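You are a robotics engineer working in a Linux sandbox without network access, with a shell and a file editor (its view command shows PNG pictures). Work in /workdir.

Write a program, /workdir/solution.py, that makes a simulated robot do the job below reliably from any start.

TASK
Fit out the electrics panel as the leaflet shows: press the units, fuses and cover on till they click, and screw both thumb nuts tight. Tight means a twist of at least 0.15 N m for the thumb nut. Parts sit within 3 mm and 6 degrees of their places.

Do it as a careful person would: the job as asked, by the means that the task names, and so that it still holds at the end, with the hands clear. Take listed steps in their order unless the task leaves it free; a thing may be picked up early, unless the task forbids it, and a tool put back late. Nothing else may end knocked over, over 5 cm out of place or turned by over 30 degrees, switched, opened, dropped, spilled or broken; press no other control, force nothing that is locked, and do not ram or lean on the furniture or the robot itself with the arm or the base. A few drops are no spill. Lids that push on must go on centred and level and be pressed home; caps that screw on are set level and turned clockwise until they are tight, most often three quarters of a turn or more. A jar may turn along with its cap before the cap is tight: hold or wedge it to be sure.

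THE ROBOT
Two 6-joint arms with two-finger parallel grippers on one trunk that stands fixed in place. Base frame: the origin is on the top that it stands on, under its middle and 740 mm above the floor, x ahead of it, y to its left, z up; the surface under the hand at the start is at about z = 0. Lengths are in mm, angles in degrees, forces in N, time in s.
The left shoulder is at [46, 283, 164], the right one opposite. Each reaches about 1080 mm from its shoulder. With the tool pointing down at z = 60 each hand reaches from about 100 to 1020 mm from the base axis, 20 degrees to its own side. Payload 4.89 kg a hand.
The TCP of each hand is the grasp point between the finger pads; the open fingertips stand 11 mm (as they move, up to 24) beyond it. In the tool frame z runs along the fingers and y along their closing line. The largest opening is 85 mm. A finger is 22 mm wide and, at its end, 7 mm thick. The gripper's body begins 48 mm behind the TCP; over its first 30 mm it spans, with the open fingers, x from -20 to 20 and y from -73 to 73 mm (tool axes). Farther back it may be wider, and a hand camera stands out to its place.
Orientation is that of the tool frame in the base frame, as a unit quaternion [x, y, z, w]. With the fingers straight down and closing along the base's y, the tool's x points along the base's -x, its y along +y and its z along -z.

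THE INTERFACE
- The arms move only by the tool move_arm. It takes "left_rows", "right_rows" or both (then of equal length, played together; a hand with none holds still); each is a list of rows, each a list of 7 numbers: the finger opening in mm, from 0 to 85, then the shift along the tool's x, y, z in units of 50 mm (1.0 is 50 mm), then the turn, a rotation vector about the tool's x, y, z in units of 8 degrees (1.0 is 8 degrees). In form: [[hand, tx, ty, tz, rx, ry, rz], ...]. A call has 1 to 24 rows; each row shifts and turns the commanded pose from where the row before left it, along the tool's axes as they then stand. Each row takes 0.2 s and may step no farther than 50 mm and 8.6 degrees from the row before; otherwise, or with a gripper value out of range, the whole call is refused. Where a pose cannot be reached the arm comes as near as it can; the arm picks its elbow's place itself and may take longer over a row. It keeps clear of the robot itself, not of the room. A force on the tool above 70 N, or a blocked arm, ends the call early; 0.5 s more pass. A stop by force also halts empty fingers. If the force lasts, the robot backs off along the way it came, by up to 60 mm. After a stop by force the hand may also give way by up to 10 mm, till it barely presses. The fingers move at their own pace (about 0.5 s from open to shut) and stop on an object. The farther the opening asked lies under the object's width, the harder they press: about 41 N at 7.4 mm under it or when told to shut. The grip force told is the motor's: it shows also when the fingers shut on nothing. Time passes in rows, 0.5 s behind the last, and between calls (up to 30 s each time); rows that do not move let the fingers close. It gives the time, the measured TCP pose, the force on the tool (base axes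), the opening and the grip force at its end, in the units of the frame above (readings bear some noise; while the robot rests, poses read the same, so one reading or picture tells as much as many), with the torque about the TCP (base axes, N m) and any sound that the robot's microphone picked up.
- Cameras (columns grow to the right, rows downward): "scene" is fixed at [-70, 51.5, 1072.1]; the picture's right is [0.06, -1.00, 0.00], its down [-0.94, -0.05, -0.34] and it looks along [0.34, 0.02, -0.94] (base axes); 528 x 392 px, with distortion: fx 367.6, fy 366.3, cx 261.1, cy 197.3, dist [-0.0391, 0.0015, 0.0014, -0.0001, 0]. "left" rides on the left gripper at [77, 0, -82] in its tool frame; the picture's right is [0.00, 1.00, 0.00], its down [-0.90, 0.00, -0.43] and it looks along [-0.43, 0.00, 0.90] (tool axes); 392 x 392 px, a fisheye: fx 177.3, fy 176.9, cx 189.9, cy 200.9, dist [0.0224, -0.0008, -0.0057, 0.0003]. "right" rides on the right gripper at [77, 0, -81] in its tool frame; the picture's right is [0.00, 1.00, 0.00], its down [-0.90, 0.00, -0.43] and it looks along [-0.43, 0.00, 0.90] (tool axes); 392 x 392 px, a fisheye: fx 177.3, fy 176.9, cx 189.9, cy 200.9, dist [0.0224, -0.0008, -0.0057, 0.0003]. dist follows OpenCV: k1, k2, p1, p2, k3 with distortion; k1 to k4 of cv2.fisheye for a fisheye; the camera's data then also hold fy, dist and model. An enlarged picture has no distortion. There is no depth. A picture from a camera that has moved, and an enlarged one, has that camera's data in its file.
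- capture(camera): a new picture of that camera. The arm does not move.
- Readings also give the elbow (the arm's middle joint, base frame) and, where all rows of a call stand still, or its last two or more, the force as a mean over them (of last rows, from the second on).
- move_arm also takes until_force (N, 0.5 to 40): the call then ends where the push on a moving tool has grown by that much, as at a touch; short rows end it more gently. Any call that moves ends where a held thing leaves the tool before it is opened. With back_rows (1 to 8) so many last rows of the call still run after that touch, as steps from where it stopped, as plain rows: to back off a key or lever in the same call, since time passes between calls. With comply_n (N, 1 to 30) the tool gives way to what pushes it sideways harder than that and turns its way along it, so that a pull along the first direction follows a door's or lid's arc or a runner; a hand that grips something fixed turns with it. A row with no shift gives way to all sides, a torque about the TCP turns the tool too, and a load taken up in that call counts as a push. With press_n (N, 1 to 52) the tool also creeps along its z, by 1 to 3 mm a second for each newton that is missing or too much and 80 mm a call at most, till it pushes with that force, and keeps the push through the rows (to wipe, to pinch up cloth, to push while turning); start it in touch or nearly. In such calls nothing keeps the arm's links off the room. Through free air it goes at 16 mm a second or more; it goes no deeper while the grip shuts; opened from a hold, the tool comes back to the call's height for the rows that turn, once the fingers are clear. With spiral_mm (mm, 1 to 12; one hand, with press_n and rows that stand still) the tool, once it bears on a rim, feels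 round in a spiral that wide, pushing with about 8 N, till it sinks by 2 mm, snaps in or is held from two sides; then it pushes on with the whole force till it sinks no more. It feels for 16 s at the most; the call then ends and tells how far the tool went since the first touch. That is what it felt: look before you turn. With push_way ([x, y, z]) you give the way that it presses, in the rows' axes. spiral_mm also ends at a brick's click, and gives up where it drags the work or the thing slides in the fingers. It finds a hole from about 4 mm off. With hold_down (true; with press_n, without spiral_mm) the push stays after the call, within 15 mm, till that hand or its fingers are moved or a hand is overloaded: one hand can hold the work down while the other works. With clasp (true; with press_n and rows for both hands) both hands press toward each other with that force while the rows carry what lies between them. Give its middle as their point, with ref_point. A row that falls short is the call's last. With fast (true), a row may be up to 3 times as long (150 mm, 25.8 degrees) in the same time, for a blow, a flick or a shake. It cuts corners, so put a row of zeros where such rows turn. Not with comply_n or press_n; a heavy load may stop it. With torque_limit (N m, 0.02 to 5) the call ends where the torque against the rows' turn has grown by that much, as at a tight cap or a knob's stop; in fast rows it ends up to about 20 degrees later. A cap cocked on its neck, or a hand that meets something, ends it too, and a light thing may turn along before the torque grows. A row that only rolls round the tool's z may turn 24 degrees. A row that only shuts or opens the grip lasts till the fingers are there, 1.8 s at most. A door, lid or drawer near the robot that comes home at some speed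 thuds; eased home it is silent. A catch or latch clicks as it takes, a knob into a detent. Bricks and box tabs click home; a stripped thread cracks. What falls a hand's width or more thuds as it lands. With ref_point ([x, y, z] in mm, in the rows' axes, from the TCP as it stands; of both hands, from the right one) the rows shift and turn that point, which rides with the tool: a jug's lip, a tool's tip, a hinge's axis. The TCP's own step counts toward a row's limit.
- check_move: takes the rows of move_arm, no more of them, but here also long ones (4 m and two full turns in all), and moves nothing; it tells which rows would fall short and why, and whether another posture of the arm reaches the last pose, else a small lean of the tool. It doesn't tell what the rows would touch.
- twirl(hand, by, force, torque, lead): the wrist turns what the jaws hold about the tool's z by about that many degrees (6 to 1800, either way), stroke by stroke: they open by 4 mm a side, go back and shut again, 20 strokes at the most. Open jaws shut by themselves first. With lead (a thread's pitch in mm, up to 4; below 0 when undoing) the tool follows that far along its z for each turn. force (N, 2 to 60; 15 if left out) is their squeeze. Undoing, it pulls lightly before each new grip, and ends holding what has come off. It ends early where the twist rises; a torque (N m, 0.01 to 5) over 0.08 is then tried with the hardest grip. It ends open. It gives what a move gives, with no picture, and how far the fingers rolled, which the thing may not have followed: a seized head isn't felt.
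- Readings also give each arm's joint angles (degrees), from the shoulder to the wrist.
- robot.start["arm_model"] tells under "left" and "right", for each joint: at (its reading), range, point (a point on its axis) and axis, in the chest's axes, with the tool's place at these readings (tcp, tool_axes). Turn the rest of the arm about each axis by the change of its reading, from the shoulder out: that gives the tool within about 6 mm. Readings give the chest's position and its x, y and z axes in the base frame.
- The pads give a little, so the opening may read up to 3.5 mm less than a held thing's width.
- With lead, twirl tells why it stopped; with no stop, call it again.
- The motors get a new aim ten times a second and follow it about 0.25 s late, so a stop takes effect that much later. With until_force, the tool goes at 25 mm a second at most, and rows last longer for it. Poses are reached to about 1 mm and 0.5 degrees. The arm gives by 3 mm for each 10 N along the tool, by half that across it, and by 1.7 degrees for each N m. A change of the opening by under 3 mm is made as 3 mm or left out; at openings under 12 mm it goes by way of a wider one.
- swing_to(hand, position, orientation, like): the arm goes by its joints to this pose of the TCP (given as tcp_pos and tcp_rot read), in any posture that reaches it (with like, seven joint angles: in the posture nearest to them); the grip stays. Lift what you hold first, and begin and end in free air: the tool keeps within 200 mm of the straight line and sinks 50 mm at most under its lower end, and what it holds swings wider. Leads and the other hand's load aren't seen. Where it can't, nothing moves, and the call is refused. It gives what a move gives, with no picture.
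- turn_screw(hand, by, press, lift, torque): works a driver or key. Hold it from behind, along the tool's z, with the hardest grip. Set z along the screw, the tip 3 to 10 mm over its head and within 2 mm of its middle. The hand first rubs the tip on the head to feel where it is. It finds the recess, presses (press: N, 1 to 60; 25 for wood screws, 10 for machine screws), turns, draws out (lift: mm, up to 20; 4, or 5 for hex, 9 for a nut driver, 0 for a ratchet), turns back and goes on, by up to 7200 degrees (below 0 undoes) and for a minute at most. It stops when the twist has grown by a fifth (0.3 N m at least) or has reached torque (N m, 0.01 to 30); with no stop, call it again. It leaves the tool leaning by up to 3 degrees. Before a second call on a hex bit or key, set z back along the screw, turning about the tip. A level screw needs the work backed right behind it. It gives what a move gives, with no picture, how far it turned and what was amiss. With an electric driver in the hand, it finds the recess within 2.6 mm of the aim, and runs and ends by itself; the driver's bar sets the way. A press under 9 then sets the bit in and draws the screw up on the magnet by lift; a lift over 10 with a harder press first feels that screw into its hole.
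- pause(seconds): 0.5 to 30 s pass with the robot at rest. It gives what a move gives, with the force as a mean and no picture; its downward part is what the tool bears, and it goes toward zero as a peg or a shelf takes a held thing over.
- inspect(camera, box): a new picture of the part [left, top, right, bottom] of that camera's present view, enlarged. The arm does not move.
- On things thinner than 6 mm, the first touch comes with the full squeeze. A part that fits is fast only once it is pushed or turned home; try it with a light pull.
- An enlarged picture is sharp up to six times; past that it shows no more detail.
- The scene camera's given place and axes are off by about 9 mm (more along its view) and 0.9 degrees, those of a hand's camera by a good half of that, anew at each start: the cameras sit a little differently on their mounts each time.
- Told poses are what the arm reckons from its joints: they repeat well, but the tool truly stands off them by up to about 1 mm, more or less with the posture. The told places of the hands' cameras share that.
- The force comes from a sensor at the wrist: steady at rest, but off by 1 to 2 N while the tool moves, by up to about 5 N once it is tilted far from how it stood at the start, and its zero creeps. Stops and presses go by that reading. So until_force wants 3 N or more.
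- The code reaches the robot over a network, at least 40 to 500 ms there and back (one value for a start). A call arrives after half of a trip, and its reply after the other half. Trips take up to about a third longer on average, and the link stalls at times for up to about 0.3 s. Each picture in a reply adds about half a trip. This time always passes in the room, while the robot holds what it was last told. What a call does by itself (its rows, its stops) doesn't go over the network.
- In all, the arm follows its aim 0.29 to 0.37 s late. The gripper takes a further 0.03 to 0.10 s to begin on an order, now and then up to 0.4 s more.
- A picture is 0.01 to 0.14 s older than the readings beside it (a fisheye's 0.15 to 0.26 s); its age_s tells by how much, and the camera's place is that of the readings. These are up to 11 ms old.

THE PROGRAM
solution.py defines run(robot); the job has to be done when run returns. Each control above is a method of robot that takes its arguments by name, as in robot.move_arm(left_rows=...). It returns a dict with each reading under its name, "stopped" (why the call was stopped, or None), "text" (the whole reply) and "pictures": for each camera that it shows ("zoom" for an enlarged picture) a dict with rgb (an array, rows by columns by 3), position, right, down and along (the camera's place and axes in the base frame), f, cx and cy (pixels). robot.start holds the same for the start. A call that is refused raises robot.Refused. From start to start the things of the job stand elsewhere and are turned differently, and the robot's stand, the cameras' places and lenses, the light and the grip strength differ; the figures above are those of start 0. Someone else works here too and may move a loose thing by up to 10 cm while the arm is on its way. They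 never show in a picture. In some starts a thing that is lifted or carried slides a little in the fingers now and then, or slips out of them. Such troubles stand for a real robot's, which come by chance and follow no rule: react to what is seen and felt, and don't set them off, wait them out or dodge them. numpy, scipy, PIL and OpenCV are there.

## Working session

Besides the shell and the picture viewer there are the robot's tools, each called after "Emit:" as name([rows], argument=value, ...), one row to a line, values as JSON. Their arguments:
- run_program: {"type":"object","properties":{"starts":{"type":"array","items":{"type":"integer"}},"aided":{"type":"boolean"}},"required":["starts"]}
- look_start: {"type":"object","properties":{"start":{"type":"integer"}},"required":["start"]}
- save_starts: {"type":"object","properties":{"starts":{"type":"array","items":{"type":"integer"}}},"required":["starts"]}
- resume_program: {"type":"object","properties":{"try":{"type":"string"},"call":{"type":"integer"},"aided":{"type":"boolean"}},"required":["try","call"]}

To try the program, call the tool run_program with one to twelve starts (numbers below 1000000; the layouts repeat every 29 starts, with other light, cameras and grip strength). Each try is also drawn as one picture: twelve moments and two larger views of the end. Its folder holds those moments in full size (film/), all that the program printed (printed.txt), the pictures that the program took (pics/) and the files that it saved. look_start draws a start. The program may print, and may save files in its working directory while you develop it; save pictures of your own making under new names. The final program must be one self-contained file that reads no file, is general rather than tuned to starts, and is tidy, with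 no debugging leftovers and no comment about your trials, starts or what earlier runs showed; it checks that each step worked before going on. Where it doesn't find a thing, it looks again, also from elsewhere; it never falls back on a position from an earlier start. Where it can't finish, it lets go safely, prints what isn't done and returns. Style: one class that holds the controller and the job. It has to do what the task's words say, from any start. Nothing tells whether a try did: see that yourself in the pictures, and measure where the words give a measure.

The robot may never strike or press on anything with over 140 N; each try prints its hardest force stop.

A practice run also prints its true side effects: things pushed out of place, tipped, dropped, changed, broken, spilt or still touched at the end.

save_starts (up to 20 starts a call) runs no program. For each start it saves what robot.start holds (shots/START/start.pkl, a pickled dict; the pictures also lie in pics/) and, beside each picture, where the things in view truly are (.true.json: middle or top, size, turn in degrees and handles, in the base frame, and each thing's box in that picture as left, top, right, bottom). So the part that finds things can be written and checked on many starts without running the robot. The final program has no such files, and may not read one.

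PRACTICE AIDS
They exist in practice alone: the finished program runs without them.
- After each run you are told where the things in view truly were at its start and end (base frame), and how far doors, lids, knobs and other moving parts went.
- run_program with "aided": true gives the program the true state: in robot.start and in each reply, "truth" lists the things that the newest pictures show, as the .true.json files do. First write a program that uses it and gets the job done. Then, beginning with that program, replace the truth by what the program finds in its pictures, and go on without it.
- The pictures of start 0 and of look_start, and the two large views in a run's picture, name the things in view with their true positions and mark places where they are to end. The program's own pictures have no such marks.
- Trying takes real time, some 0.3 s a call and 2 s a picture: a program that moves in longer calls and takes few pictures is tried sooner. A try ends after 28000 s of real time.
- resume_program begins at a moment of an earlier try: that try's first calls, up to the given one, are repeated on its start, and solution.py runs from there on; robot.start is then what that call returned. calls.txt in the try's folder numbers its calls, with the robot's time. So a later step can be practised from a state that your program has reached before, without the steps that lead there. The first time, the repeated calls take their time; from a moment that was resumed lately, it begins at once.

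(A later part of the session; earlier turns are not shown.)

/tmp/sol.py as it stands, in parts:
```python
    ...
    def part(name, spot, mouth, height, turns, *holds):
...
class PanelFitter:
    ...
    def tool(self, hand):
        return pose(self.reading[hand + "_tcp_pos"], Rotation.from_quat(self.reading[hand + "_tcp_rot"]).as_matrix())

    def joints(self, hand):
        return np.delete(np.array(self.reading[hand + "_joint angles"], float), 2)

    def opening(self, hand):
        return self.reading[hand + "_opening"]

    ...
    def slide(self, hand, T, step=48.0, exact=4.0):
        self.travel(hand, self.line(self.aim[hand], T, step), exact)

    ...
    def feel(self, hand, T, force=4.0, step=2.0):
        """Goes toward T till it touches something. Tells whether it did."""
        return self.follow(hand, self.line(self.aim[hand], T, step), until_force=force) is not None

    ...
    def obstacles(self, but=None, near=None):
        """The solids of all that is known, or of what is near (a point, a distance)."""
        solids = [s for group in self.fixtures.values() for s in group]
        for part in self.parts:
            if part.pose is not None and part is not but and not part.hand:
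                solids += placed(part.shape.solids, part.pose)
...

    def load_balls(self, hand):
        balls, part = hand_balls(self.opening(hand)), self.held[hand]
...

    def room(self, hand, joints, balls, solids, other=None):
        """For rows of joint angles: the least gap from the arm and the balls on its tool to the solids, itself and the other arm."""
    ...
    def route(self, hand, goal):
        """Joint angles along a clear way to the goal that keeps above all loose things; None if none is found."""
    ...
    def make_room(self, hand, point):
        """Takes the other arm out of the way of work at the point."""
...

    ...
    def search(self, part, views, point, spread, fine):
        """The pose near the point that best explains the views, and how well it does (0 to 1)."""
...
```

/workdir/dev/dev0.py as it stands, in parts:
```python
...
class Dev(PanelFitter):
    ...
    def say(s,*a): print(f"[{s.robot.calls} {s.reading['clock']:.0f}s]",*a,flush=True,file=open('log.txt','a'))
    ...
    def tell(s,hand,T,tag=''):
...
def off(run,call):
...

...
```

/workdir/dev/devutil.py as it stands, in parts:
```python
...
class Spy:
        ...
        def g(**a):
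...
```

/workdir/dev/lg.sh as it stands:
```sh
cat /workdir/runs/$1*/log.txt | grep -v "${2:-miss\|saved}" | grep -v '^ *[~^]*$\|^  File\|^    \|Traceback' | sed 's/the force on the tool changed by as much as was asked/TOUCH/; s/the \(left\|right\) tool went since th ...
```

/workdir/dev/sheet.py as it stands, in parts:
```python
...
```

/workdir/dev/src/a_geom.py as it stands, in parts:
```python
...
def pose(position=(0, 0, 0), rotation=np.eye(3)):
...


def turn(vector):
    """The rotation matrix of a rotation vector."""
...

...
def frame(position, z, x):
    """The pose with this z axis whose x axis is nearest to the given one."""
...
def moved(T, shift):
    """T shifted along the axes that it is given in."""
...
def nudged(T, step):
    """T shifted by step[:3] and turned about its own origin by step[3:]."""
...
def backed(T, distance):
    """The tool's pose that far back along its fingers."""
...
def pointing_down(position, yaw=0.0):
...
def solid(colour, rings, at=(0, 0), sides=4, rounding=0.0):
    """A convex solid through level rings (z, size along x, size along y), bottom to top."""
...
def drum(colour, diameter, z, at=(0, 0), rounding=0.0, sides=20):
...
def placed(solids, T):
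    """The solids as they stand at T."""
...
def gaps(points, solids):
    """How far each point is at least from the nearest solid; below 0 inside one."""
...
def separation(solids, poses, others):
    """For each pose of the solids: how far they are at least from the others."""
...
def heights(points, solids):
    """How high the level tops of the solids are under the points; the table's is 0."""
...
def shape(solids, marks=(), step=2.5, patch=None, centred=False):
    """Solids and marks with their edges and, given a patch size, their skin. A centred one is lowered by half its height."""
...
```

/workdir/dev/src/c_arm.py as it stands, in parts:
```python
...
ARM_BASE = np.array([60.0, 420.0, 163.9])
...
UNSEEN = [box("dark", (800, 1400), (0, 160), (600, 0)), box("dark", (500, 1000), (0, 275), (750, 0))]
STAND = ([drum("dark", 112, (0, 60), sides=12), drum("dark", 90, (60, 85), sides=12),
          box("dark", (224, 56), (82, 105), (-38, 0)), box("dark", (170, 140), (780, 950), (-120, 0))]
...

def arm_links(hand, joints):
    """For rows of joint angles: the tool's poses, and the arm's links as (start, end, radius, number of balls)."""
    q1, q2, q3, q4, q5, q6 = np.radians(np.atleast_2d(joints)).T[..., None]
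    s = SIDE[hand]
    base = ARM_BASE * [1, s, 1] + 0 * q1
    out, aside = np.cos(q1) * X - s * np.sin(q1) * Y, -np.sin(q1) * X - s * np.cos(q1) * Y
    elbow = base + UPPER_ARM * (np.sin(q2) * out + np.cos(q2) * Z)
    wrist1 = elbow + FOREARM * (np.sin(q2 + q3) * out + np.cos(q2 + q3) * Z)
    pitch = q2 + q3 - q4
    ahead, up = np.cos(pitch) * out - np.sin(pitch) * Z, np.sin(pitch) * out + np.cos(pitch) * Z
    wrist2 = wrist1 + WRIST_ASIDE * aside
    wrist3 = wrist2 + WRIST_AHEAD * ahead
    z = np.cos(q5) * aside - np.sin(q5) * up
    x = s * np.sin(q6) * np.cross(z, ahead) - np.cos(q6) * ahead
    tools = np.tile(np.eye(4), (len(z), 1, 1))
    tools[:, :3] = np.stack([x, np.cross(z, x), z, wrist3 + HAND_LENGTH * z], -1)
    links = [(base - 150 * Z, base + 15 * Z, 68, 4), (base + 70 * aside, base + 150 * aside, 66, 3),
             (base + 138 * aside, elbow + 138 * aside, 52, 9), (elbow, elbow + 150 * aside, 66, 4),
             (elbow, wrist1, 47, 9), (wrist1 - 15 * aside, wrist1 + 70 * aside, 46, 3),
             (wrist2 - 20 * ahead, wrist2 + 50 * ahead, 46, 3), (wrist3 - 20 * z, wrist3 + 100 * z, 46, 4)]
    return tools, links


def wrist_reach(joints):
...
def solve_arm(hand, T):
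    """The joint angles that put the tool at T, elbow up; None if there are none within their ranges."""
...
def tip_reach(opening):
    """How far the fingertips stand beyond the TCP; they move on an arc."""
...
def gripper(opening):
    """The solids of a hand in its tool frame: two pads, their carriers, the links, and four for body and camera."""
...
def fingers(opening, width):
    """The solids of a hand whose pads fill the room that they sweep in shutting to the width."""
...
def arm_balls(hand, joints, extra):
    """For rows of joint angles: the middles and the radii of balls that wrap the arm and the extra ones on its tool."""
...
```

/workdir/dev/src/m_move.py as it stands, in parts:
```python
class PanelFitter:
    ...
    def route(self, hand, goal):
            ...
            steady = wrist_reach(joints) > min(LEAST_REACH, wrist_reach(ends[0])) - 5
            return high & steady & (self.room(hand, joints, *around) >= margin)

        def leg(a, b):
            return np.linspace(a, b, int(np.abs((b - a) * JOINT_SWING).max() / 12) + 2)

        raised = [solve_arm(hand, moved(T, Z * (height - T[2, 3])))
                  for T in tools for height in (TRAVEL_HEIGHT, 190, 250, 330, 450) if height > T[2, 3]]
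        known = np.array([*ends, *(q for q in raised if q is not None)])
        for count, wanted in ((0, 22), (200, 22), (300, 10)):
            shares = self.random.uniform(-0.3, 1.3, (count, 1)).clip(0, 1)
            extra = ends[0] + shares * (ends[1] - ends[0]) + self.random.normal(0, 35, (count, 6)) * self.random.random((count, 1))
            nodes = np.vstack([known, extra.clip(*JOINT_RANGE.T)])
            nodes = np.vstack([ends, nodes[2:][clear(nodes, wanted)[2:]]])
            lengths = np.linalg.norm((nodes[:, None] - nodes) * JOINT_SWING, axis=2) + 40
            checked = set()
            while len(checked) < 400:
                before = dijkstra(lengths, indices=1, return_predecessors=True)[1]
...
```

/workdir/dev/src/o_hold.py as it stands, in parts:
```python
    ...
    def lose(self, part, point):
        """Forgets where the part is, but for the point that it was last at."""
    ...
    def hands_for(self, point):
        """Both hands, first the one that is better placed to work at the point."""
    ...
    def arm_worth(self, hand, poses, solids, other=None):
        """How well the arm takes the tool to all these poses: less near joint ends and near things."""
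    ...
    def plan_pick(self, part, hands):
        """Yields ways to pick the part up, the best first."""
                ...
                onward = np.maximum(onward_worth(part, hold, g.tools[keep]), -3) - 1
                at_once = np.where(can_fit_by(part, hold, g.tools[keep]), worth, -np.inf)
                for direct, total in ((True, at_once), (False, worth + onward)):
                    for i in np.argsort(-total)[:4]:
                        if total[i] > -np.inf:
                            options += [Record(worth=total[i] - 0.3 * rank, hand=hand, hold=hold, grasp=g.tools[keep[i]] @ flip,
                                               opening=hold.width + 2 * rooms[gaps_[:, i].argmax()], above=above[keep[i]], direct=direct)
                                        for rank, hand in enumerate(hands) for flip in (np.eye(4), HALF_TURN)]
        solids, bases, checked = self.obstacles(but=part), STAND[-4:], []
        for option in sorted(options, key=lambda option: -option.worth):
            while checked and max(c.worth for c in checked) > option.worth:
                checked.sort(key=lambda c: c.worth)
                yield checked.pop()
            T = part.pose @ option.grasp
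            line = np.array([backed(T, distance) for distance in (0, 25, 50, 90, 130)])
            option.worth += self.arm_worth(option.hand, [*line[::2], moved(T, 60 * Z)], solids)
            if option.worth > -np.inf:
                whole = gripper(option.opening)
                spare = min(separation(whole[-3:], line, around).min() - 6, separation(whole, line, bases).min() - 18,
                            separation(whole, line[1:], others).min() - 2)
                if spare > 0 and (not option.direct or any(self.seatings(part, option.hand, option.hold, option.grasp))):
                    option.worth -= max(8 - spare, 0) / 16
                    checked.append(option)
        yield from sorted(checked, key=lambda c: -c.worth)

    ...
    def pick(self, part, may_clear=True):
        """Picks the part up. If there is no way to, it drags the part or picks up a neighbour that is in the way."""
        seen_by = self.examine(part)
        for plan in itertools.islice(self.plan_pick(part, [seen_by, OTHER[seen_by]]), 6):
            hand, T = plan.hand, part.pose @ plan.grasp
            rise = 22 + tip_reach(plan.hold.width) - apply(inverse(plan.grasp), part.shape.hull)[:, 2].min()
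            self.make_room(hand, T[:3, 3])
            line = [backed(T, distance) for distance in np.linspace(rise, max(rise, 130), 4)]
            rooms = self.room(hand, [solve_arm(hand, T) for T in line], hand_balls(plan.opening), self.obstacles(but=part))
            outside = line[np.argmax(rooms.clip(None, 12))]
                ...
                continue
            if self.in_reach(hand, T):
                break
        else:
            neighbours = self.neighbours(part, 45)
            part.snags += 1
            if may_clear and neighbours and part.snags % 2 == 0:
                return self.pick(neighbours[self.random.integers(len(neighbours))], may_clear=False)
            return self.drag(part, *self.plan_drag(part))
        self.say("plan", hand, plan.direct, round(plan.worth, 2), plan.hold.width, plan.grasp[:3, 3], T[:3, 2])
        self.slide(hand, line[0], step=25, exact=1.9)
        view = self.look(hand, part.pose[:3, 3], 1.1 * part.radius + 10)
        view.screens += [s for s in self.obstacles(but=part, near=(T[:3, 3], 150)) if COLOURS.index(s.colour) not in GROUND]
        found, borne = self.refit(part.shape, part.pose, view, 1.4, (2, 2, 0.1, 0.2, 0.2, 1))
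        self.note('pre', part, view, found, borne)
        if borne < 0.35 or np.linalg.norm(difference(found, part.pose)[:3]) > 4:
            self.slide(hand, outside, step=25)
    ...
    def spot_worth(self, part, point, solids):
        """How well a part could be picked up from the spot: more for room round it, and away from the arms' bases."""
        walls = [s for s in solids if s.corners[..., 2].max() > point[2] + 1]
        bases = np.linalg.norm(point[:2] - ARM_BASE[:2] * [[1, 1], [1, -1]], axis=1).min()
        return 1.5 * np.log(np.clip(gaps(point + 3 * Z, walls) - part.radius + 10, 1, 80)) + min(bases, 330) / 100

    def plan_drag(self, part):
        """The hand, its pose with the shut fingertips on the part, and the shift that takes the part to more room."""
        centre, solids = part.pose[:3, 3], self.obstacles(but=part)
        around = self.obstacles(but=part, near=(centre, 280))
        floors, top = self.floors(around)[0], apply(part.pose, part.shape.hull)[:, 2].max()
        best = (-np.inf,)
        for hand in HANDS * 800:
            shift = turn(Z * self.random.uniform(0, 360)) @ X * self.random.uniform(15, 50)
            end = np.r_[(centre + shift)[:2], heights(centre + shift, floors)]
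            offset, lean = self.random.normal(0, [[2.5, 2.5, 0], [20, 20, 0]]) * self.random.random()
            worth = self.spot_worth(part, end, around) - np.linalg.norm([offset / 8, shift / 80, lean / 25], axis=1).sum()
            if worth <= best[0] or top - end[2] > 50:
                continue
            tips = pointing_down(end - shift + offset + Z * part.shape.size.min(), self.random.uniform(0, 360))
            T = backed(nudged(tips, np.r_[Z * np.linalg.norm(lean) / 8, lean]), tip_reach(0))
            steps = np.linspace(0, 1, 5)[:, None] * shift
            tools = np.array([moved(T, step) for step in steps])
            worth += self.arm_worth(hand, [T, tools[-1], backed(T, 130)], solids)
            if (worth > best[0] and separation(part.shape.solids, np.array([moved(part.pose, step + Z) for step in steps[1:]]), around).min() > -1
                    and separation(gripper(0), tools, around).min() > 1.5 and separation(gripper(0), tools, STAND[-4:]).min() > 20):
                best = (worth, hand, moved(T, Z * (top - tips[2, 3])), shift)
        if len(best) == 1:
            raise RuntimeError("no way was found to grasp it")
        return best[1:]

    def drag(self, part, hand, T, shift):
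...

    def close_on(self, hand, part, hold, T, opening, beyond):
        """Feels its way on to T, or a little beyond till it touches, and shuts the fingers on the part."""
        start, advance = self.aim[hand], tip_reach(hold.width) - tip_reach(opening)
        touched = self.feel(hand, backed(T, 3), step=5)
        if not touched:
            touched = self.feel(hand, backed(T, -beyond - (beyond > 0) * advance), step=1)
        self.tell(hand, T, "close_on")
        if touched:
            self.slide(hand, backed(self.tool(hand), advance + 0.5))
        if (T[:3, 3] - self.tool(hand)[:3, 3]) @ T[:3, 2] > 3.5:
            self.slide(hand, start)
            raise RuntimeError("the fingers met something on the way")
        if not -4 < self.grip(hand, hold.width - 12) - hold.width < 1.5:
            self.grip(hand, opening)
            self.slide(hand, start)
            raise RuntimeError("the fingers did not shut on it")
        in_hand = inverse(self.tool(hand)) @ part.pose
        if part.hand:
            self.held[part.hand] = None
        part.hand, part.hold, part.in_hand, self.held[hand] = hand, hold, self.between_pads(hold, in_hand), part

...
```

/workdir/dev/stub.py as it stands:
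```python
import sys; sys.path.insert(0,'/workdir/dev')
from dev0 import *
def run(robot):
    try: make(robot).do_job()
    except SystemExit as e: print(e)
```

```bash
cd /workdir/dev; python - <<'EOF'
p='/workdir/dev/src/o_hold.py'; s=open(p).read()
a=s.index('    def plan_drag(self'); b=s.index('    def close_on(self')
s=s[:a]+'''    def plan_push(self, part):
        """A hand, and its poses before and after it has pushed the part toward more room with the shut fingers."""
        centre, solids = part.pose[:3, 3], self.obstacles(but=part)
        around = self.obstacles(but=part, near=(centre, 280))
        floors, body = self.floors(around)[0], placed(part.shape.solids, part.pose)
        best = (-np.inf,)
        for hand in HANDS * 800:
            bearing, length = self.random.uniform((0, 12), (360, 40))
            way = turn(Z * bearing) @ X
            offset, lean = self.random.normal(0, [[6, 6, 0], [20, 20, 25]]) * self.random.random()
            end = np.r_[(centre + length * way)[:2], heights(centre + length * way, floors)]
            worth = self.spot_worth(part, end, around) - length / 80 - np.linalg.norm([offset / 6, lean / 25], axis=1).sum()
            if worth <= best[0]:
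                continue
            ground = heights(centre - np.linspace(0, part.radius + 15, 4)[:, None] * way, floors).max()
            tips = pointing_down(np.r_[(centre + offset)[:2], max(ground, end[2]) + 2], bearing + 90 * self.random.integers(4))
            T = backed(nudged(tips, np.r_[Z * np.hypot(*lean[:2]) / 8, lean]), tip_reach(0))
            tools = np.array([moved(T, step * way) for step in np.arange(-part.radius - 40, 45, 3)])
            apart = separation(gripper(0), tools, body)
            first = np.argmax(apart < 4) - 1
            if first < 0 or apart.min() > -2.5:
                continue
            tools = tools[first:first + int(length / 3) + 3]
            swept = np.array([*tools, *(backed(tools[0], distance) for distance in (10, 25, 50, 100))])
            worth += self.arm_worth(hand, swept[[0, -5, -1]], solids)
            slid = np.array([moved(part.pose, step * way + Z) for step in np.linspace(4, length, 4)])
            if (worth > best[0] and separation(part.shape.solids, slid, around).min() > -1 and separation(gripper(0), swept[-4:], body).min() > 2
                    and separation(gripper(0), swept, around).min() > 1.2 and separation(gripper(0), swept, STAND[-4:]).min() > 20):
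                best = (worth, hand, tools[0], tools[-1])
        if len(best) == 1:
            raise RuntimeError("no way was found to grasp it")
        return best[1:]

    def push(self, part, hand, start, end):
        self.say("push", hand, start[:3, 3], end[:3, 3])
        self.make_room(hand, start[:3, 3])
        self.go(hand, backed(start, 100), 0)
        self.slide(hand, backed(start, 20), step=25, exact=1.9)
        self.lose(part, part.pose[:3, 3] + end[:3, 3] - start[:3, 3])
        if not self.feel(hand, start, 4, 2):
            self.feel(hand, end, 10, 3)
        self.tell(hand, end, "pushed")
        self.slide(hand, backed(self.tool(hand), 100), step=20)

'''+s[b:]
s=s.replace("return self.drag(part, *self.plan_drag(part))","return self.push(part, *self.plan_push(part))").replace("it drags the part","it pushes the part")
open(p,'w').write(s)
EOF
cat > t1.py <<'EOF'
from dev0 import *
j=off('022_start2',456); j.say=print
for i in (6,12):
    t0=time.time(); h,A,B=j.plan_push(j.parts[i]); print(j.parts[i].pose[:3,3],h,A[:3,3],A[:3,0]*10,A[:3,2]*10,B[:3,3],time.time()-t0)
j=off('023_start2',786); j.say=print
print({h:(j.joints(h),j.tool(h)[:3,3]) for h in HANDS})
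hand='right'; ends=np.array([j.joints(hand),RESTING]); around=j.load_balls(hand), j.obstacles(), j.joints('left')
print(j.room(hand,ends,*around), j.room(hand,ends,*around[:2]))
T=j.tool(hand)
for h in (90,110,135,190,250,330): q=solve_arm(hand,moved(T,Z*(h-T[2,3]))); print(h,q,q is not None and (j.room(hand,[q],*around),j.room(hand,[q],*around[:2])))
EOF
python t1.py
```

```text
[178.8 298.    9. ] right [199.6 314.8  38.3] [-7.8 -6.2 -0.1] [  0.2  -0.1 -10. ] [169.5 290.   38.3] 0.5561690330505371
[148.  323.5   9.3] right [149.3 296.3  26.5] [ -0.5 -10.   -0.1] [ -0.4   0.1 -10. ] [149.4 314.3  26.5] 2.964653491973877
{'left': (array([-32.1, -15.1, 104.9,  89.9,  89.9,   0.2]), array([454.4, 509.4, 333.7])), 'right': (array([ 42.1,   7.6, 121.1, 129.5,  90.3,  41.6]), array([316.4,  -9.9,  99.5]))}
[10.1 24.7] [10.1 24.7]
90 [ 42.    8.5 121.8 131.2  90.3  41.7] (array([0.6]), array([0.6]))
110 [ 42.    6.5 120.4 127.8  90.3  41.7] (array([20.6]), array([20.6]))
135 [ 42.    4.3 118.5 123.6  90.3  41.7] (array([23.7]), array([23.7]))
190 [ 42.    0.4 113.4 114.7  90.3  41.7] (array([23.7]), array([23.7]))
250 [ 42.   -2.4 106.9 105.3  90.3  41.7] (array([23.1]), array([23.1]))
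330 [42.  -4.1 96.6 93.4 90.3 41.7] (array([22.8]), array([22.8]))
```

```bash
cd /workdir/dev; grep -c "def plan_push" src/o_hold.py; cat > t1.py <<'EOF'
from dev0 import *
j=off('023_start2',786); j.say=print
hand='right'; around=j.load_balls(hand), j.obstacles(), j.joints('left')
print(j.opening(hand))
for goal in (RESTING,STOWED):
    t0=time.time(); print(j.room(hand,[goal],*around), arm_links(hand,goal)[0][0][:3,3], j.route(hand,goal) is not None, time.time()-t0)
way=np.linspace(RESTING,STOWED,16); print(j.room(hand,way,*around)); print(wrist_reach(way)); print(arm_links(hand,way)[0][:,2,3])
way=np.linspace(j.joints(hand),STOWED,16); print(j.room(hand,way,*around)); print(wrist_reach(way))
EOF
python t1.py
```

```text
1
12.9
[24.7] [ 455.  -508.8  332.4] True 0.10496664047241211
[25.1] [-167.5 -308.8  653.5] False 4.071044921875
[24.7 22.9 25.2 23.1 25.1 23.8 24.8 23.5 24.4 23.8 19.6 -2.3 23.1 25.1 22.9 25.1]
[382.  381.2 378.8 374.8 369.2 362.1 353.5 343.3 331.7 318.8 304.4 288.8 272.  254.  234.9 214.8]
[332.4 357.5 382.5 407.2 431.7 455.7 479.3 502.2 524.5 545.9 566.5 586.1 604.7 622.2 638.5 653.5]
[ 10.1  22.7  24.4  25.1  24.1  23.1  24.7  -1.3 -38.9 -20.5 -36.7 -37.7  15.2  23.1  24.1  25.1]
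[462.1 475.9 485.7 491.3 492.5 489.2 481.2 468.6 451.4 429.7 403.5 373.1 338.8 300.7 259.3 214.8]
```

```bash
cd /workdir/dev; cat > t1.py <<'EOF'
from dev0 import *
j=off('023_start2',786); j.say=print
hand='right'; balls,solids,other=j.load_balls(hand), j.obstacles(), j.joints('left')
def who(q):
    m,r=arm_balls(hand,[q],balls); g=np.array([gaps(m[0,FIXED_BALLS:],[s])-r[FIXED_BALLS:] for s in solids]); a,b=np.unravel_index(g.argmin(),g.shape); return a,b+FIXED_BALLS,g.min().round()
for q in np.linspace(RESTING,STOWED,31)[[0,5,19,20,21,22,23,24,30]]: print(q,who(q))
for rest in ([-15,50,35,90,60],[-15,35,20,90,60],[-5,30,20,90,60],[-25,50,25,90,60]):
    way=np.array([[a,*rest] for a in range(-40,130,8)]); print(j.room(hand,way,balls,solids,other).round(),wrist_reach(way[0]))
EOF
python t1.py
```

```text
[-32. -15. 105.  90.  90.   0.] (np.int64(11), np.int64(8), np.float64(25.0))
[ -6.3 -15.   95.8  80.8  90.   10. ] (np.int64(11), np.int64(8), np.float64(24.0))
[ 65.5 -15.   70.2  55.2  90.   38. ] (np.int64(11), np.int64(7), np.float64(23.0))
[ 70.7 -15.   68.3  53.3  90.   40. ] (np.int64(6), np.int64(34), np.float64(20.0))
[ 75.8 -15.   66.5  51.5  90.   42. ] (np.int64(6), np.int64(36), np.float64(-8.0))
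[ 80.9 -15.   64.7  49.7  90.   44. ] (np.int64(6), np.int64(35), np.float64(-2.0))
[ 86.1 -15.   62.8  47.8  90.   46. ] (np.int64(6), np.int64(35), np.float64(15.0))
[ 91.2 -15.   61.   46.   90.   48. ] (np.int64(11), np.int64(7), np.float64(23.0))
[122. -15.  50.  35.  90.  60.] (np.int64(11), np.int64(7), np.float64(25.0))
[24. 25. 23. 25. 24. 23. 25. 24. 23. 25. 24. 24. 25. 24. 24. 25. 23. 25. 24. 23. 25. 24.] 214.84386888103876
[24. 25. 23. 25. 24. 23. 25. 24. 23. 25. 24. 24. 25. 24. 24. 25. 23. 25. 24. 23. 25. 24.] 124.07380201509083
[24. 25. 23. 25. 24. 23. 25. 24. 23. 25. 23. 24. 25. 23. 24. 25. 23. 25. 25. 23. 25. 24.] 228.24463774377404
[24. 24. 23. 25. 25. 23. 25. 25. 23. 25. 24. 24. 25. 24. 24. 25. 23. 25. 25. 23. 25. 25.] 86.05359736255693
```

```bash
cd /workdir/dev; python - <<'EOF'
p='/workdir/dev/src/m_move.py'; s=open(p).read()
s=s.replace('''        known = np.array([*ends, *(q for q in raised if q is not None)])
        for count, wanted in ((0, 22), (200, 22), (300, 10)):''','''        upright = [np.r_[bearing, STOWED[1:]] for bearing in (*ends[:, 0], RESTING[0])]
        known = np.array([*ends, *(q for q in raised if q is not None), *upright, RESTING])
        for count, wanted in ((0, 20), (200, 20), (300, 10)):''')
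open(p,'w').write(s)
EOF
cat > t1.py <<'EOF'
from dev0 import *
j=off('023_start2',786); j.say=print
t0=time.time(); print(len(j.route('right',STOWED)),time.time()-t0)
EOF
python t1.py; cat ../solution.py
```

```text
130 0.15551185607910156
import sys; sys.path.insert(0,'/workdir/dev')
from dev0 import *
def run(robot):
    j=make(robot,'/workdir/runs/022_start2/state456.pk',456)
    try: go_on(j)
    except SystemExit as e: print(e)
```

Emit:
resume_program(try="022_start2", call=456, aided=true)

```text
start 2: the program ran to its end; ended at 1313 s after 230 calls; force stops 0; side effects: none; picture: runs/024_start2/film.png
truly, at the start (base frame, mm): bike battery middle [439.0, 243.0, 58.0], turned -19.0 degrees; battery clamp bar middle [348.0, 217.0, 26.0], turned -90.0 degrees; thumb nut middle [147.0, 325.0, 7.0], turned 61.0 degrees; thumb nut middle [203.0, -110.0, 19.0], turned 67.0 degrees; red blade fuse middle [149.0, 69.0, 3.0], turned -141.0 degrees; blue blade fuse middle [289.0, 187.0, 15.0], turned 15.0 degrees; yellow blade fuse middle [179.0, 300.0, 8.0], turned -171.0 degrees; green blade fuse middle [297.0, 154.0, 15.0], turned -76.0 degrees; fuse cover middle [155.0, -246.0, 20.0], turned -177.0 degrees; ignition unit middle [467.0, -237.0, 38.0], turned 71.0 degrees; finned regulator middle [340.0, -326.0, 25.0], turned 172.0 degrees; starter relay middle [311.0, -245.0, 26.0], turned 36.0 degrees; flasher can middle [342.0, -395.0, 27.0], turned 87.0 degrees; electrics leaflet middle [625.0, -55.0, 133.0], turned -90.0 degrees; electrics panel middle [363.0, -45.0, 76.0], turned -90.0 degrees; electrics board middle [343.0, -45.0, 11.0], turned -90.0 degrees
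truly, at the end (base frame, mm): bike battery middle [439.0, 243.0, 58.0], turned -19.0 degrees; battery clamp bar middle [348.0, 217.0, 26.0], turned -90.0 degrees; red blade fuse middle [315.0, 63.0, 49.0], turned -90.0 degrees; blue blade fuse middle [315.0, 39.0, 49.0], turned 90.0 degrees; yellow blade fuse middle [175.0, 321.0, 3.0], turned -148.0 degrees; green blade fuse middle [297.0, 153.0, 15.0], turned -76.0 degrees; fuse cover middle [154.0, -246.0, 20.0], turned -177.0 degrees; ignition unit middle [421.0, -130.0, 61.0], turned -90.0 degrees; finned regulator middle [367.0, -130.0, 57.0], turned 90.0 degrees; starter relay middle [311.0, -85.0, 54.0], turned 90.0 degrees; blue work shirt middle [341.0, 490.0, 48.0], its own corners (two of the hem, then the upper outer ends) [[338.0, 584.0, 8.0], [360.0, 478.0, 6.0], [216.0, 577.0, 16.0], [405.0, 555.0, 5.0]], the middle of its top edge [301.0, 380.0, 8.0], 12% lying open; orange washing basket middle [318.0, 483.0, 43.0], turned -94.0 degrees; electrics panel middle [363.0, -45.0, 76.0], turned -90.0 degrees; electrics board middle [343.0, -45.0, 11.0], turned -90.0 degrees
yellow fuse: the right hand was stopped: stopped in row 15 (right hand): the held thing left the tool; the commanded pose is now the measured one
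yellow fuse: no way was found to grasp it
yellow fuse: no way was found to grasp it
yellow fuse: no way was found to grasp it
yellow fuse: no way was found to grasp it
yellow fuse: no way was found to grasp it
yellow fuse: no way was found to grasp it
yellow fuse: no way was found to grasp it
yellow fuse: no way was found to grasp it
too many troubles
```

```bash
cd /workdir/dev; sh lg.sh 024_start2 'miss\|saved\|panel b' 175 | head -36; ls ../runs/024_start2/*.pk | sed 's/.*state//' | sort -n | tr '\n' ' '
```

```text
[456 836s] ----- yellow fuse
[463 850s] exam yellow fuse right q1.08 [179. 299. 8.] err [0.7 -1.2 0.4] tilt 64.0/64 v1
[469 863s] exam thumb nut right q1.03 [148. 324. 9.] err [0.9 -1.5 2.1] tilt 0.3/0 v2
[472 871s] plan right False -5.87 23 [-4. -3.2 18.1] [-0. 0.2 -1. ]
[474 872s] pre thumb nut right b0.70 [-0.1 0.7 0. ] [0. 0. 0.] err [0.1 -1.5 2.1] tilt 0.3/0 v3
[477 877s] close_on off [-0.6 -0.3 -2.4 -0.1 -0. 0.2] F [0.2 -0.8 0.3] M [0.1, 0.02, -0.02] op 36.7 ['TOUCH']
[483 883s] held thumb nut right b0.55 [-0.3 -0.2 0.2] [-0.1 1.1 0. ] err [0.8 -1.5 2. ] tilt 0.7/3 v4
[484 886s] STOP stopped in row 15 (right hand): the held thing left the tool; the commanded pose is now the measured one thud ['advance', 'put_down', 'go', 'travel']
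[484 886s] TROUBLE RuntimeError('the right hand was stopped: stopped in row 15 (right hand): the held thing left the tool; the commanded pose is now the measured one') | advan
[491 895s] exam yellow fuse right q1.06 [179. 298. 9.] err [1.1 -2. 0.5] tilt 64.1/64 v5
[491 895s] push right [209.6 312. 38.5] [182.1 300. 38.5]
[496 909s] pushed off [0.4 0.3 1.3 -0.1 0. 0.1] F [0.8 0.1 0.8] M [-0.01, 0.11, -0.01] op 0.0 []
[504 923s] spot thumb nut 0.68 [158.2 458.1 12.3] err 134
[510 932s] exam yellow fuse right q1.11 [175. 298. 4.] err [1.4 -0.6 1.1] tilt 86.6/87 v6
[510 932s] push right [169.7 265.7 27.1] [170.2 292.7 27.1]
[515 951s] pushed off [0.2 0.1 1.4 -0.2 0.1 -0.1] F [0.4 -1.1 0.6] M [0.11, 0.04, 0.0] op 0.0 []
[529 973s] exam yellow fuse right q1.09 [175. 301. 4.] err [1.6 -0.5 0.6] tilt 86.5/87 v7
[529 973s] push right [174.5 276.5 26.7] [175.6 297.4 26.7]
[534 988s] pushed off [-0.3 -1.2 2.9 0.2 -0.2 0. ] F [0.1 0. 2.8] M [0.07, -0.04, -0.01] op 0.0 ['TOUCH']
[551 1018s] exam yellow fuse right q1.04 [175. 306. 4.] err [1.1 -0.7 0.7] tilt 87.1/87 v8
[551 1018s] push right [174.5 278.9 26.4] [174. 299.9 26.4]
[556 1033s] pushed off [-0.5 -1.6 -0.3 -0.1 0.3 0. ] F [0.3 -0.2 0.4] M [0.02, 0.04, -0.01] op 0.0 []
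[570 1057s] exam yellow fuse right q1.04 [176. 314. 3.] err [2. -0.8 0.4] tilt 87.1/87 v9
[570 1057s] TROUBLE RuntimeError('no way was found to grasp it') | advance pick plan_push 
[576 1071s] exam yellow fuse right q1.05 [176. 314. 4.] err [1.8 -0.9 0.6] tilt 87.0/87 v10
[580 1085s] GUARD right hand would fall short: row 1 (row 1: the arm would meet the robot's body; short by 23.0 mm and 0.0 degrees; no clear posture reaches the last pose from
[583 1093s] GUARD right hand would fall short: row 1 (row 1: the arm would meet the robot's body; short by 23.0 mm and 0.0 degrees; no clear posture reaches the last pose from
[585 1094s] GUARD right hand would fall short: row 1 (row 1: the arm would meet the robot's body; short by 22.0 mm and 0.0 degrees; no clear posture reaches the last pose from
[588 1102s] GUARD right hand would fall short: row 1 (row 1: the arm would meet the robot's body; short by 22.0 mm and 0.0 degrees; no clear posture reaches the last pose from
[588 1102s] TROUBLE RuntimeError('no way was found to grasp it') | advance pick plan_push 
[596 1115s] exam yellow fuse right q1.05 [175. 313. 4.] err [1.1 -1.9 1. ] tilt 87.0/87 v11
[599 1120s] GUARD right hand would fall short: row 1 (row 1: the arm would meet the robot's body; short by 24.0 mm and 0.0 degrees; no clear posture reaches the last pose from
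[602 1128s] GUARD right hand would fall short: row 1 (row 1: the arm would meet the robot's body; short by 24.0 mm and 0.0 degrees; no clear posture reaches the last pose from
[604 1134s] GUARD right hand would fall short: row 1 (row 1: the arm would meet the robot's body; short by 24.0 mm and 0.0 degrees; no clear posture reaches the last pose from
[606 1140s] GUARD right hand would fall short: row 1 (row 1: the arm would meet the robot's body; short by 24.0 mm and 0.0 degrees; no clear posture reaches the last pose from
[608 1141s] GUARD right hand would fall short: row 1 (row 1: the arm would meet the robot's body; short by 24.0 mm and 0.0 degrees; no clear posture reaches the last pose from
483.pk 484.pk 497.pk 504.pk 516.pk 523.pk 535.pk 543.pk 557.pk 564.pk 570.pk 588.pk 610.pk 630.pk 654.pk 661.pk 668.pk 674.pk 680.pk 
```

```bash
cd /workdir/dev; grep -h GUARD ../runs/02[2-4]*/log.txt | head -1 | cut -c1-420; cat t_guard.py | head -30; cat > t1.py <<'EOF'
from dev0 import *
j=off('024_start2',588)
for l in [l for f in glob.glob('/workdir/runs/02[2-4]*/log.txt') for l in open(f) if 'GUARD' in l]:
    v=[np.array(x.split(),float) for x in re.findall(r'\[([-\d. ]+)\]',l[20:])][-3:]; T=frame(v[0],v[1],v[2]); sh=re.search(r'short by ([\d.]+)',l).group(1)
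    g=gripper(30); sep=[separation([s],T[None],STAND[-4:])[0] for s in g]; k=int(np.argmin(sep)); q=solve_arm('right',T)
    print(sh,v[0],v[1],v[2],'sep',round(min(sep)),k,len(g),q is not None and j.room('right',[q],NO_BALLS,j.obstacles(),STOWED).round())
EOF
python t1.py | head -20; python - <<'EOF'
import cv2,numpy as np
a=cv2.imread('/workdir/runs/024_start2/v004_held.jpg'); import glob
fs=sorted(glob.glob('/workdir/runs/024_start2/film/*')); print(fs[-3:]); b=cv2.imread(fs[-1])
h=500; r=lambda i:cv2.resize(i,(i.shape[1]*h//i.shape[0],h),interpolation=cv2.INTER_AREA)
cv2.imwrite('/workdir/dev/a.png',np.hstack([r(a),r(b)]))
EOF
```

```text
[473 874s] GUARD right hand would fall short: row 1 (row 1: the arm would meet the robot's body; short by 22.0 mm and 0.0 degrees; no clear posture reaches the last pose from here; it does with the tool turned by [4.0, 14.0, 3.0] degrees about the base axes) [144.9 314.2  31.3] [ 0.1  0.2 -1. ] [-0.3 -0.9 -0.2]
from devutil import *
import re
globals().update(load())
from sheet import sheet
np.set_printoptions(suppress=True,precision=0,linewidth=200)
V=pickle.load(open('/workdir/runs/011_start0/views.pkl','rb'))+[pickle.load(open('/workdir/runs/010_start0/views.pkl','rb'))[i] for i in(5,11)]
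he={'right':np.array([1.31,3.52,-10.27,-.51,.11,-.45]),'left':np.array([-5.54,1.04,-7.73,.09,-.09,-.1])}
ims=[]
for v in V:
    x=he[v.hand]; v.camera=v.camera@pose(x[:3],turn(x[3:])); v.screens=[]
    im=cv2.resize((255*(v.rgb/255.)**.7).astype(np.uint8),None,fx=2,fy=2,interpolation=cv2.INTER_CUBIC)
    m=visible_edges(shape(STAND,step=5),np.eye(4),v)
    for p in m.uv: cv2.circle(im,tuple(np.round(((p+.5)*2-.5)*16).astype(int)),16,(255,0,255),-1,cv2.LINE_AA,4)
    ims.append(im)
sheet(ims,'/workdir/dev/a.png',4,size=450)
out,ql=pickle.load(open('/workdir/runs/011_start0/guard.pkl','rb'))
res=[]
for kind,qs,t in out:
    m=re.search(r'\(row (\d+): ([^;]*);',t)
    if not m or int(m[1])<3 or 'meet' not in m[2]: continue
    q=qs[int(m[1])-2]; mid,r=arm_balls('right',q,hand_balls(30))
    g=np.array([gaps(mid[0],[s])-r for s in STAND]); g[:,:7]=999; g[5:]=999; a,b=np.unravel_index(g.argmin(),g.shape)
    T=arm_links('right',q)[0][0]; P=apply(T,shape(gripper(30),step=6).edges.points)
    res.append((kind,m[2][18:],int(a),int(b),int(g.min()),int(gaps(P,STAND[:5]).min())))
import collections
D=collections.defaultdict(list)
for r in res: D[r[:4]].append(r[4:])
for k in sorted(D): print(k,len(D[k]),np.percentile(D[k],[0,50,100],axis=0).T.tolist())
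22.0 [144.9 314.2  31.3] [ 0.1  0.2 -1. ] [-0.3 -0.9 -0.2] sep 26 9 20 [25.]
23.0 [167.7 309.2  25.5] [ 0.  0. -1.] [0.9 0.5 0.1] sep 23 15 20 [24.]
23.0 [167.7 309.2  25.5] [ 0.  0. -1.] [-0.9 -0.5 -0.1] sep 23 9 20 [24.]
22.0 [167.7 309.2  26.1] [ 0.  0. -1.] [-0.9 -0.5 -0.1] sep 23 9 20 [24.]
22.0 [167.7 309.2  26.1] [ 0.  0. -1.] [0.9 0.5 0.1] sep 23 15 20 [24.]
24.0 [167.1 308.1  25.2] [ 0.  0. -1.] [0.9 0.5 0.1] sep 23 15 20 [24.]
24.0 [167.1 308.1  25.2] [ 0.  0. -1.] [-0.9 -0.5 -0.1] sep 23 9 20 [24.]
24.0 [167.1 308.1  25.9] [ 0.  0. -1.] [0.9 0.5 0.1] sep 23 15 20 [24.]
24.0 [167.1 308.1  25.9] [ 0.  0. -1.] [-0.9 -0.5 -0.1] sep 23 9 20 [24.]
24.0 [167.1 308.1  26.5] [ 0.  0. -1.] [-0.9 -0.5 -0.1] sep 23 9 20 [24.]
24.0 [167.1 308.1  26.5] [ 0.  0. -1.] [0.9 0.5 0.1] sep 23 15 20 [24.]
26.0 [167.1 308.2  25.7] [ 0.  0. -1.] [0.9 0.5 0.1] sep 23 15 20 [24.]
26.0 [167.1 308.2  25.7] [ 0.  0. -1.] [-0.9 -0.5 -0.1] sep 23 9 20 [24.]
25.0 [167.  308.2  26.3] [ 0.  0. -1.] [-0.9 -0.5 -0.1] sep 23 9 20 [24.]
24.0 [167.  308.2  26.3] [ 0.  0. -1.] [0.9 0.5 0.1] sep 23 15 20 [24.]
26.0 [167.1 308.3  25.6] [ 0.  0. -1.] [0.9 0.5 0.1] sep 23 15 20 [24.]
24.0 [167.1 308.3  25.6] [ 0.  0. -1.] [-0.9 -0.5 -0.1] sep 23 9 20 [24.]
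24.0 [167.  308.3  26.2] [ 0.  0. -1.] [-0.9 -0.5 -0.1] sep 23 9 20 [24.]
24.0 [167.  308.3  26.2] [ 0.  0. -1.] [0.9 0.5 0.1] sep 23 15 20 [24.]
['/workdir/runs/024_start2/film/09_1220s.png', '/workdir/runs/024_start2/film/10_1285s.png', '/workdir/runs/024_start2/film/11_1313s.png']
```

View /workdir/dev/a.png

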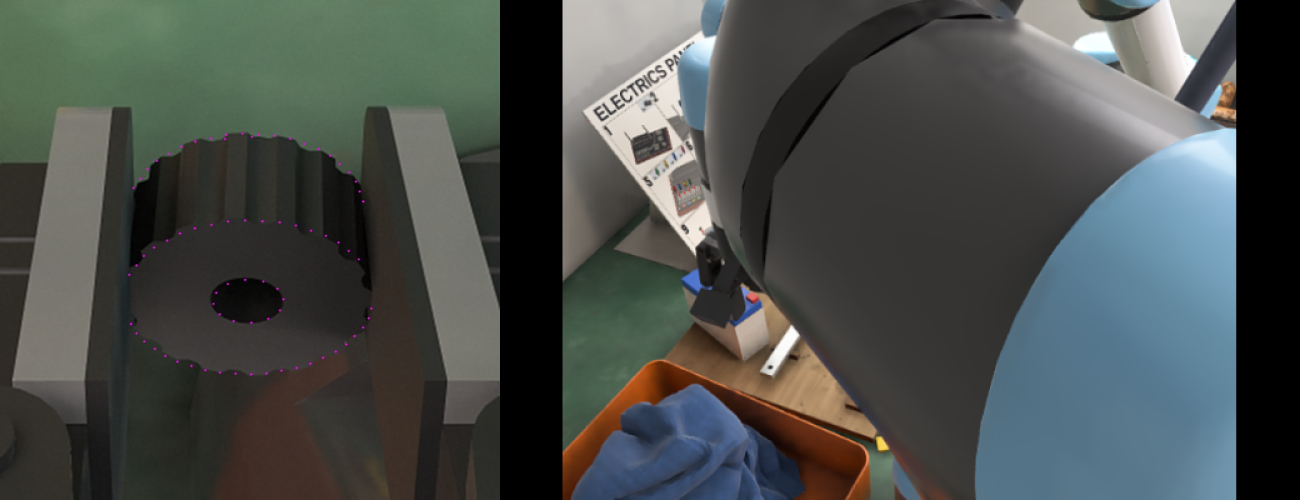

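```bash
cd /workdir/dev; python - <<'EOF'
p='/workdir/dev/src/o_hold.py'; s=open(p).read()
s=s.replace("+ min(bases, 330) / 100\n","+ min(bases, 330) / 100 + min(bases, 210) / 15\n")
s=s.replace("self.random.uniform((0, 12), (360, 40))","self.random.uniform((0, 18), (360, 45))")
s=s.replace("bearing + 90 * self.random.integers(4))","bearing + self.random.choice((90, -90)))")
s=s.replace("np.arange(-part.radius - 40, 45, 3)","np.arange(-part.radius - 40, 50, 3)")
s=s.replace("tools = tools[first:first + int(length / 3) + 3]","tools = tools[first:np.argmax(apart < -1) + int(length / 3) + 1]")
s=s.replace("separation(gripper(0), swept, STAND[-4:]).min() > 20):","separation(gripper(0), swept, ARM_FEET).min() > GUARD):")
s=s.replace("solids, bases, checked = self.obstacles(but=part), STAND[-4:], []","solids, checked = self.obstacles(but=part), []")
s=s.replace('''                spare = min(separation(whole[-3:], line, around).min() - 6, separation(whole, line, bases).min() - 18,
''','''                spare = min(separation(whole[-3:], line, around).min() - 6, separation(whole, line, ARM_FEET).min() - GUARD,
''')
open(p,'w').write(s)
p='/workdir/dev/src/c_arm.py'; s=open(p).read()
a=s.index("STAND = ("); b=s.index("def arm_links")
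s=s[:a]+'''ARM_FEET = [solid("dark", rings, ARM_BASE[:2] * [1, s], 16) for s in (1, -1)
            for rings in ([(0, 154, 154), (20, 154, 154), (60, 124, 124)], [(0, 124, 124), (235, 124, 124)])]
GUARD = 25.0  # the robot keeps its hands at least this far from the arms' feet
STAND = ([drum("dark", 112, (0, 60), sides=12), drum("dark", 90, (60, 85), sides=12),
          box("dark", (224, 56), (82, 105), (-38, 0)), box("dark", (170, 140), (780, 950), (-120, 0))]
         + placed([drum("dark", 40, (0, 760), sides=8)], frame((8, 0, 100), (-0.28, 0, 1), X)) + ARM_FEET)


'''+s[b:]
open(p,'w').write(s)
EOF
cat > t1.py <<'EOF'
from dev0 import *
for run,call,i in (('022_start2',456,6),('024_start2',504,6),('024_start2',570,6),('024_start2',570,12)):
    j=off(run,call); p=j.parts[i]; print(p.name,p.pose[:3,3],p.pose[:3,0]*10); t0=time.time()
    for plan in itertools.islice(j.plan_pick(p,j.hands_for(p.pose[:3,3])),3):
        T=p.pose@plan.grasp; print('  pick',plan.hand,plan.direct,round(plan.worth,1),T[:3,2]*10,separation(gripper(plan.opening),T[None],ARM_FEET))
    try: h,A,B=j.plan_push(p); print('  push',h,A[:3,3],A[:3,0]*10,A[:3,2]*10,B[:3,3],round(time.time()-t0))
    except RuntimeError as e: print(e)
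EOF
python t1.py
```

```text
yellow fuse [178.8 298.    9. ] [ 7.  -5.6  4.5]
  push right [196.4 318.3  38.2] [ 7.6 -6.6 -0. ] [ -0.   0. -10.] [164.9 282.   38.2] 1
yellow fuse [174.7 299.4   4.4] [ 8.7 -5.  -0.4]
  push right [169.4 272.2  26.9] [ 9.9 -0.4  0.9] [ 0.9  0.8 -9.9] [171.3 311.1  26.9] 2
yellow fuse [176.  314.2   3.4] [-5.2  8.5  0. ]
no way was found to grasp it
thumb nut [158.2 458.1  12.3] [-2.8 -4.7  8.4]
no way was found to grasp it
```

```bash
cd /workdir/dev; python - <<'EOF'
p='/workdir/dev/src/o_hold.py'; s=open(p).read()
a=s.index('    def plan_push(self'); b=s.index('    def close_on(self')
s=s[:a]+'''    def plan_push(self, part):
        """A hand, its pose with the shut fingers beside the part, and the shift that pushes the part toward more room."""
        centre, solids = part.pose[:3, 3], self.obstacles(but=part)
        around = self.obstacles(but=part, near=(centre, 280))
        floors, body, shut = self.floors(around)[0], placed(part.shape.solids, part.pose), gripper(0)
        options = []
        for bearing, length in self.random.uniform((0, 18), (360, 45), (300, 2)):
            way = turn(Z * bearing) @ X
            end = np.r_[(centre + length * way)[:2], heights(centre + length * way, floors)]
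            slid = np.array([moved(part.pose, step * way + Z) for step in np.linspace(4, length, 4)])
            if separation(part.shape.solids, slid, around).min() > -1:
                worth = self.spot_worth(part, end, around) - length / 80
                ground = heights(centre + np.linspace(-part.radius - 15, length, 8)[:, None] * way, floors).max()
                for offset, lean in self.random.uniform(-1, 1, (30, 2, 3)) * [[9, 9, 0], [30, 30, 35]]:
                    quarters = self.random.integers(4)
                    tips = nudged(pointing_down(centre + offset, bearing + 90 * quarters), np.r_[0, 0, 0, lean])
                    tips[2, 3] = ground + 1.6 + np.abs(tips[2, :2]) @ (11, 7.4)
                    cost = np.linalg.norm([offset / 8, lean / 30], axis=1).sum() + 0.4 * (quarters % 2 == 0)
                    options.append((worth - cost, backed(tips, tip_reach(0)), way, length))
        for _, T, way, length in sorted(options, key=lambda option: -option[0])[:2500]:
            tools = np.array([moved(T, step * way) for step in np.arange(-part.radius - 40, 50, 3)])
            apart = separation(shut[:4], tools, body)
            if apart[0] < 4 or apart.min() > -2.5:
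                continue
            tools = tools[np.argmax(apart < 4) - 1:np.argmax(apart < -1) + int(length / 3) + 1]
            swept = np.array([*tools[::-2], *(backed(tools[0], distance) for distance in (0, 10, 25, 50, 100))])
            if (separation(shut, swept, ARM_FEET).min() > GUARD + 3 and separation(shut, swept[-5:], body).min() > 2
                    and separation(shut, swept, around).min() > 1.2):
                for hand in self.hands_for(centre):
                    if self.arm_worth(hand, swept[[0, -5, -1]], solids) > -np.inf:
                        return hand, tools[0], (tools[-1] - tools[0])[:3, 3]
        raise RuntimeError("no way was found to grasp it")

    def push(self, part, hand, T, shift):
        self.say("push", hand, T[:3, 3], T[:3, 2], shift)
        self.make_room(hand, T[:3, 3])
        self.go(hand, backed(T, 100), 0)
        self.slide(hand, backed(T, 20), step=25, exact=1.9)
        self.lose(part, part.pose[:3, 3] + shift / 2)
        if not self.feel(hand, backed(T, 3), 4, 2):
            touched = self.feel(hand, backed(T, -5), 4, 1)
            self.slide(hand, backed(self.tool(hand), 1.2) if touched else T)
            self.feel(hand, moved(self.aim[hand], shift), 10, 3)
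        self.tell(hand, moved(T, shift), "pushed")
        self.slide(hand, backed(self.tool(hand), 100), step=20)

'''+s[b:]
open(p,'w').write(s)
EOF
sed -i "s/print('  push',h,A\[:3,3\],A\[:3,0\]\*10,A\[:3,2\]\*10,B\[:3,3\]/print('  push',h,A[:3,3],A[:3,0]*10,A[:3,2]*10,B/" t1.py; python t1.py; cp stub.py ../solution.py
```

```text
yellow fuse [178.8 298.    9. ] [ 7.  -5.6  4.5]
  push right [203.9 317.1  38.3] [ 5.1 -8.6 -0.3] [  0.1   0.4 -10. ] [-36.5 -31.1   0. ] 0
yellow fuse [174.7 299.4   4.4] [ 8.7 -5.  -0.4]
  push right [172.9 326.7  27.8] [10.  -0.2  0.9] [ 0.9  3.1 -9.5] [-10.7 -49.9   0. ] 1
yellow fuse [176.  314.2   3.4] [-5.2  8.5  0. ]
  push right [171.7 339.5  27.8] [ 9.7 -1.3  1.9] [ 2.3  4.8 -8.5] [ -5.1 -41.7   0. ] 1
thumb nut [158.2 458.1  12.3] [-2.8 -4.7  8.4]
no way was found to grasp it
```

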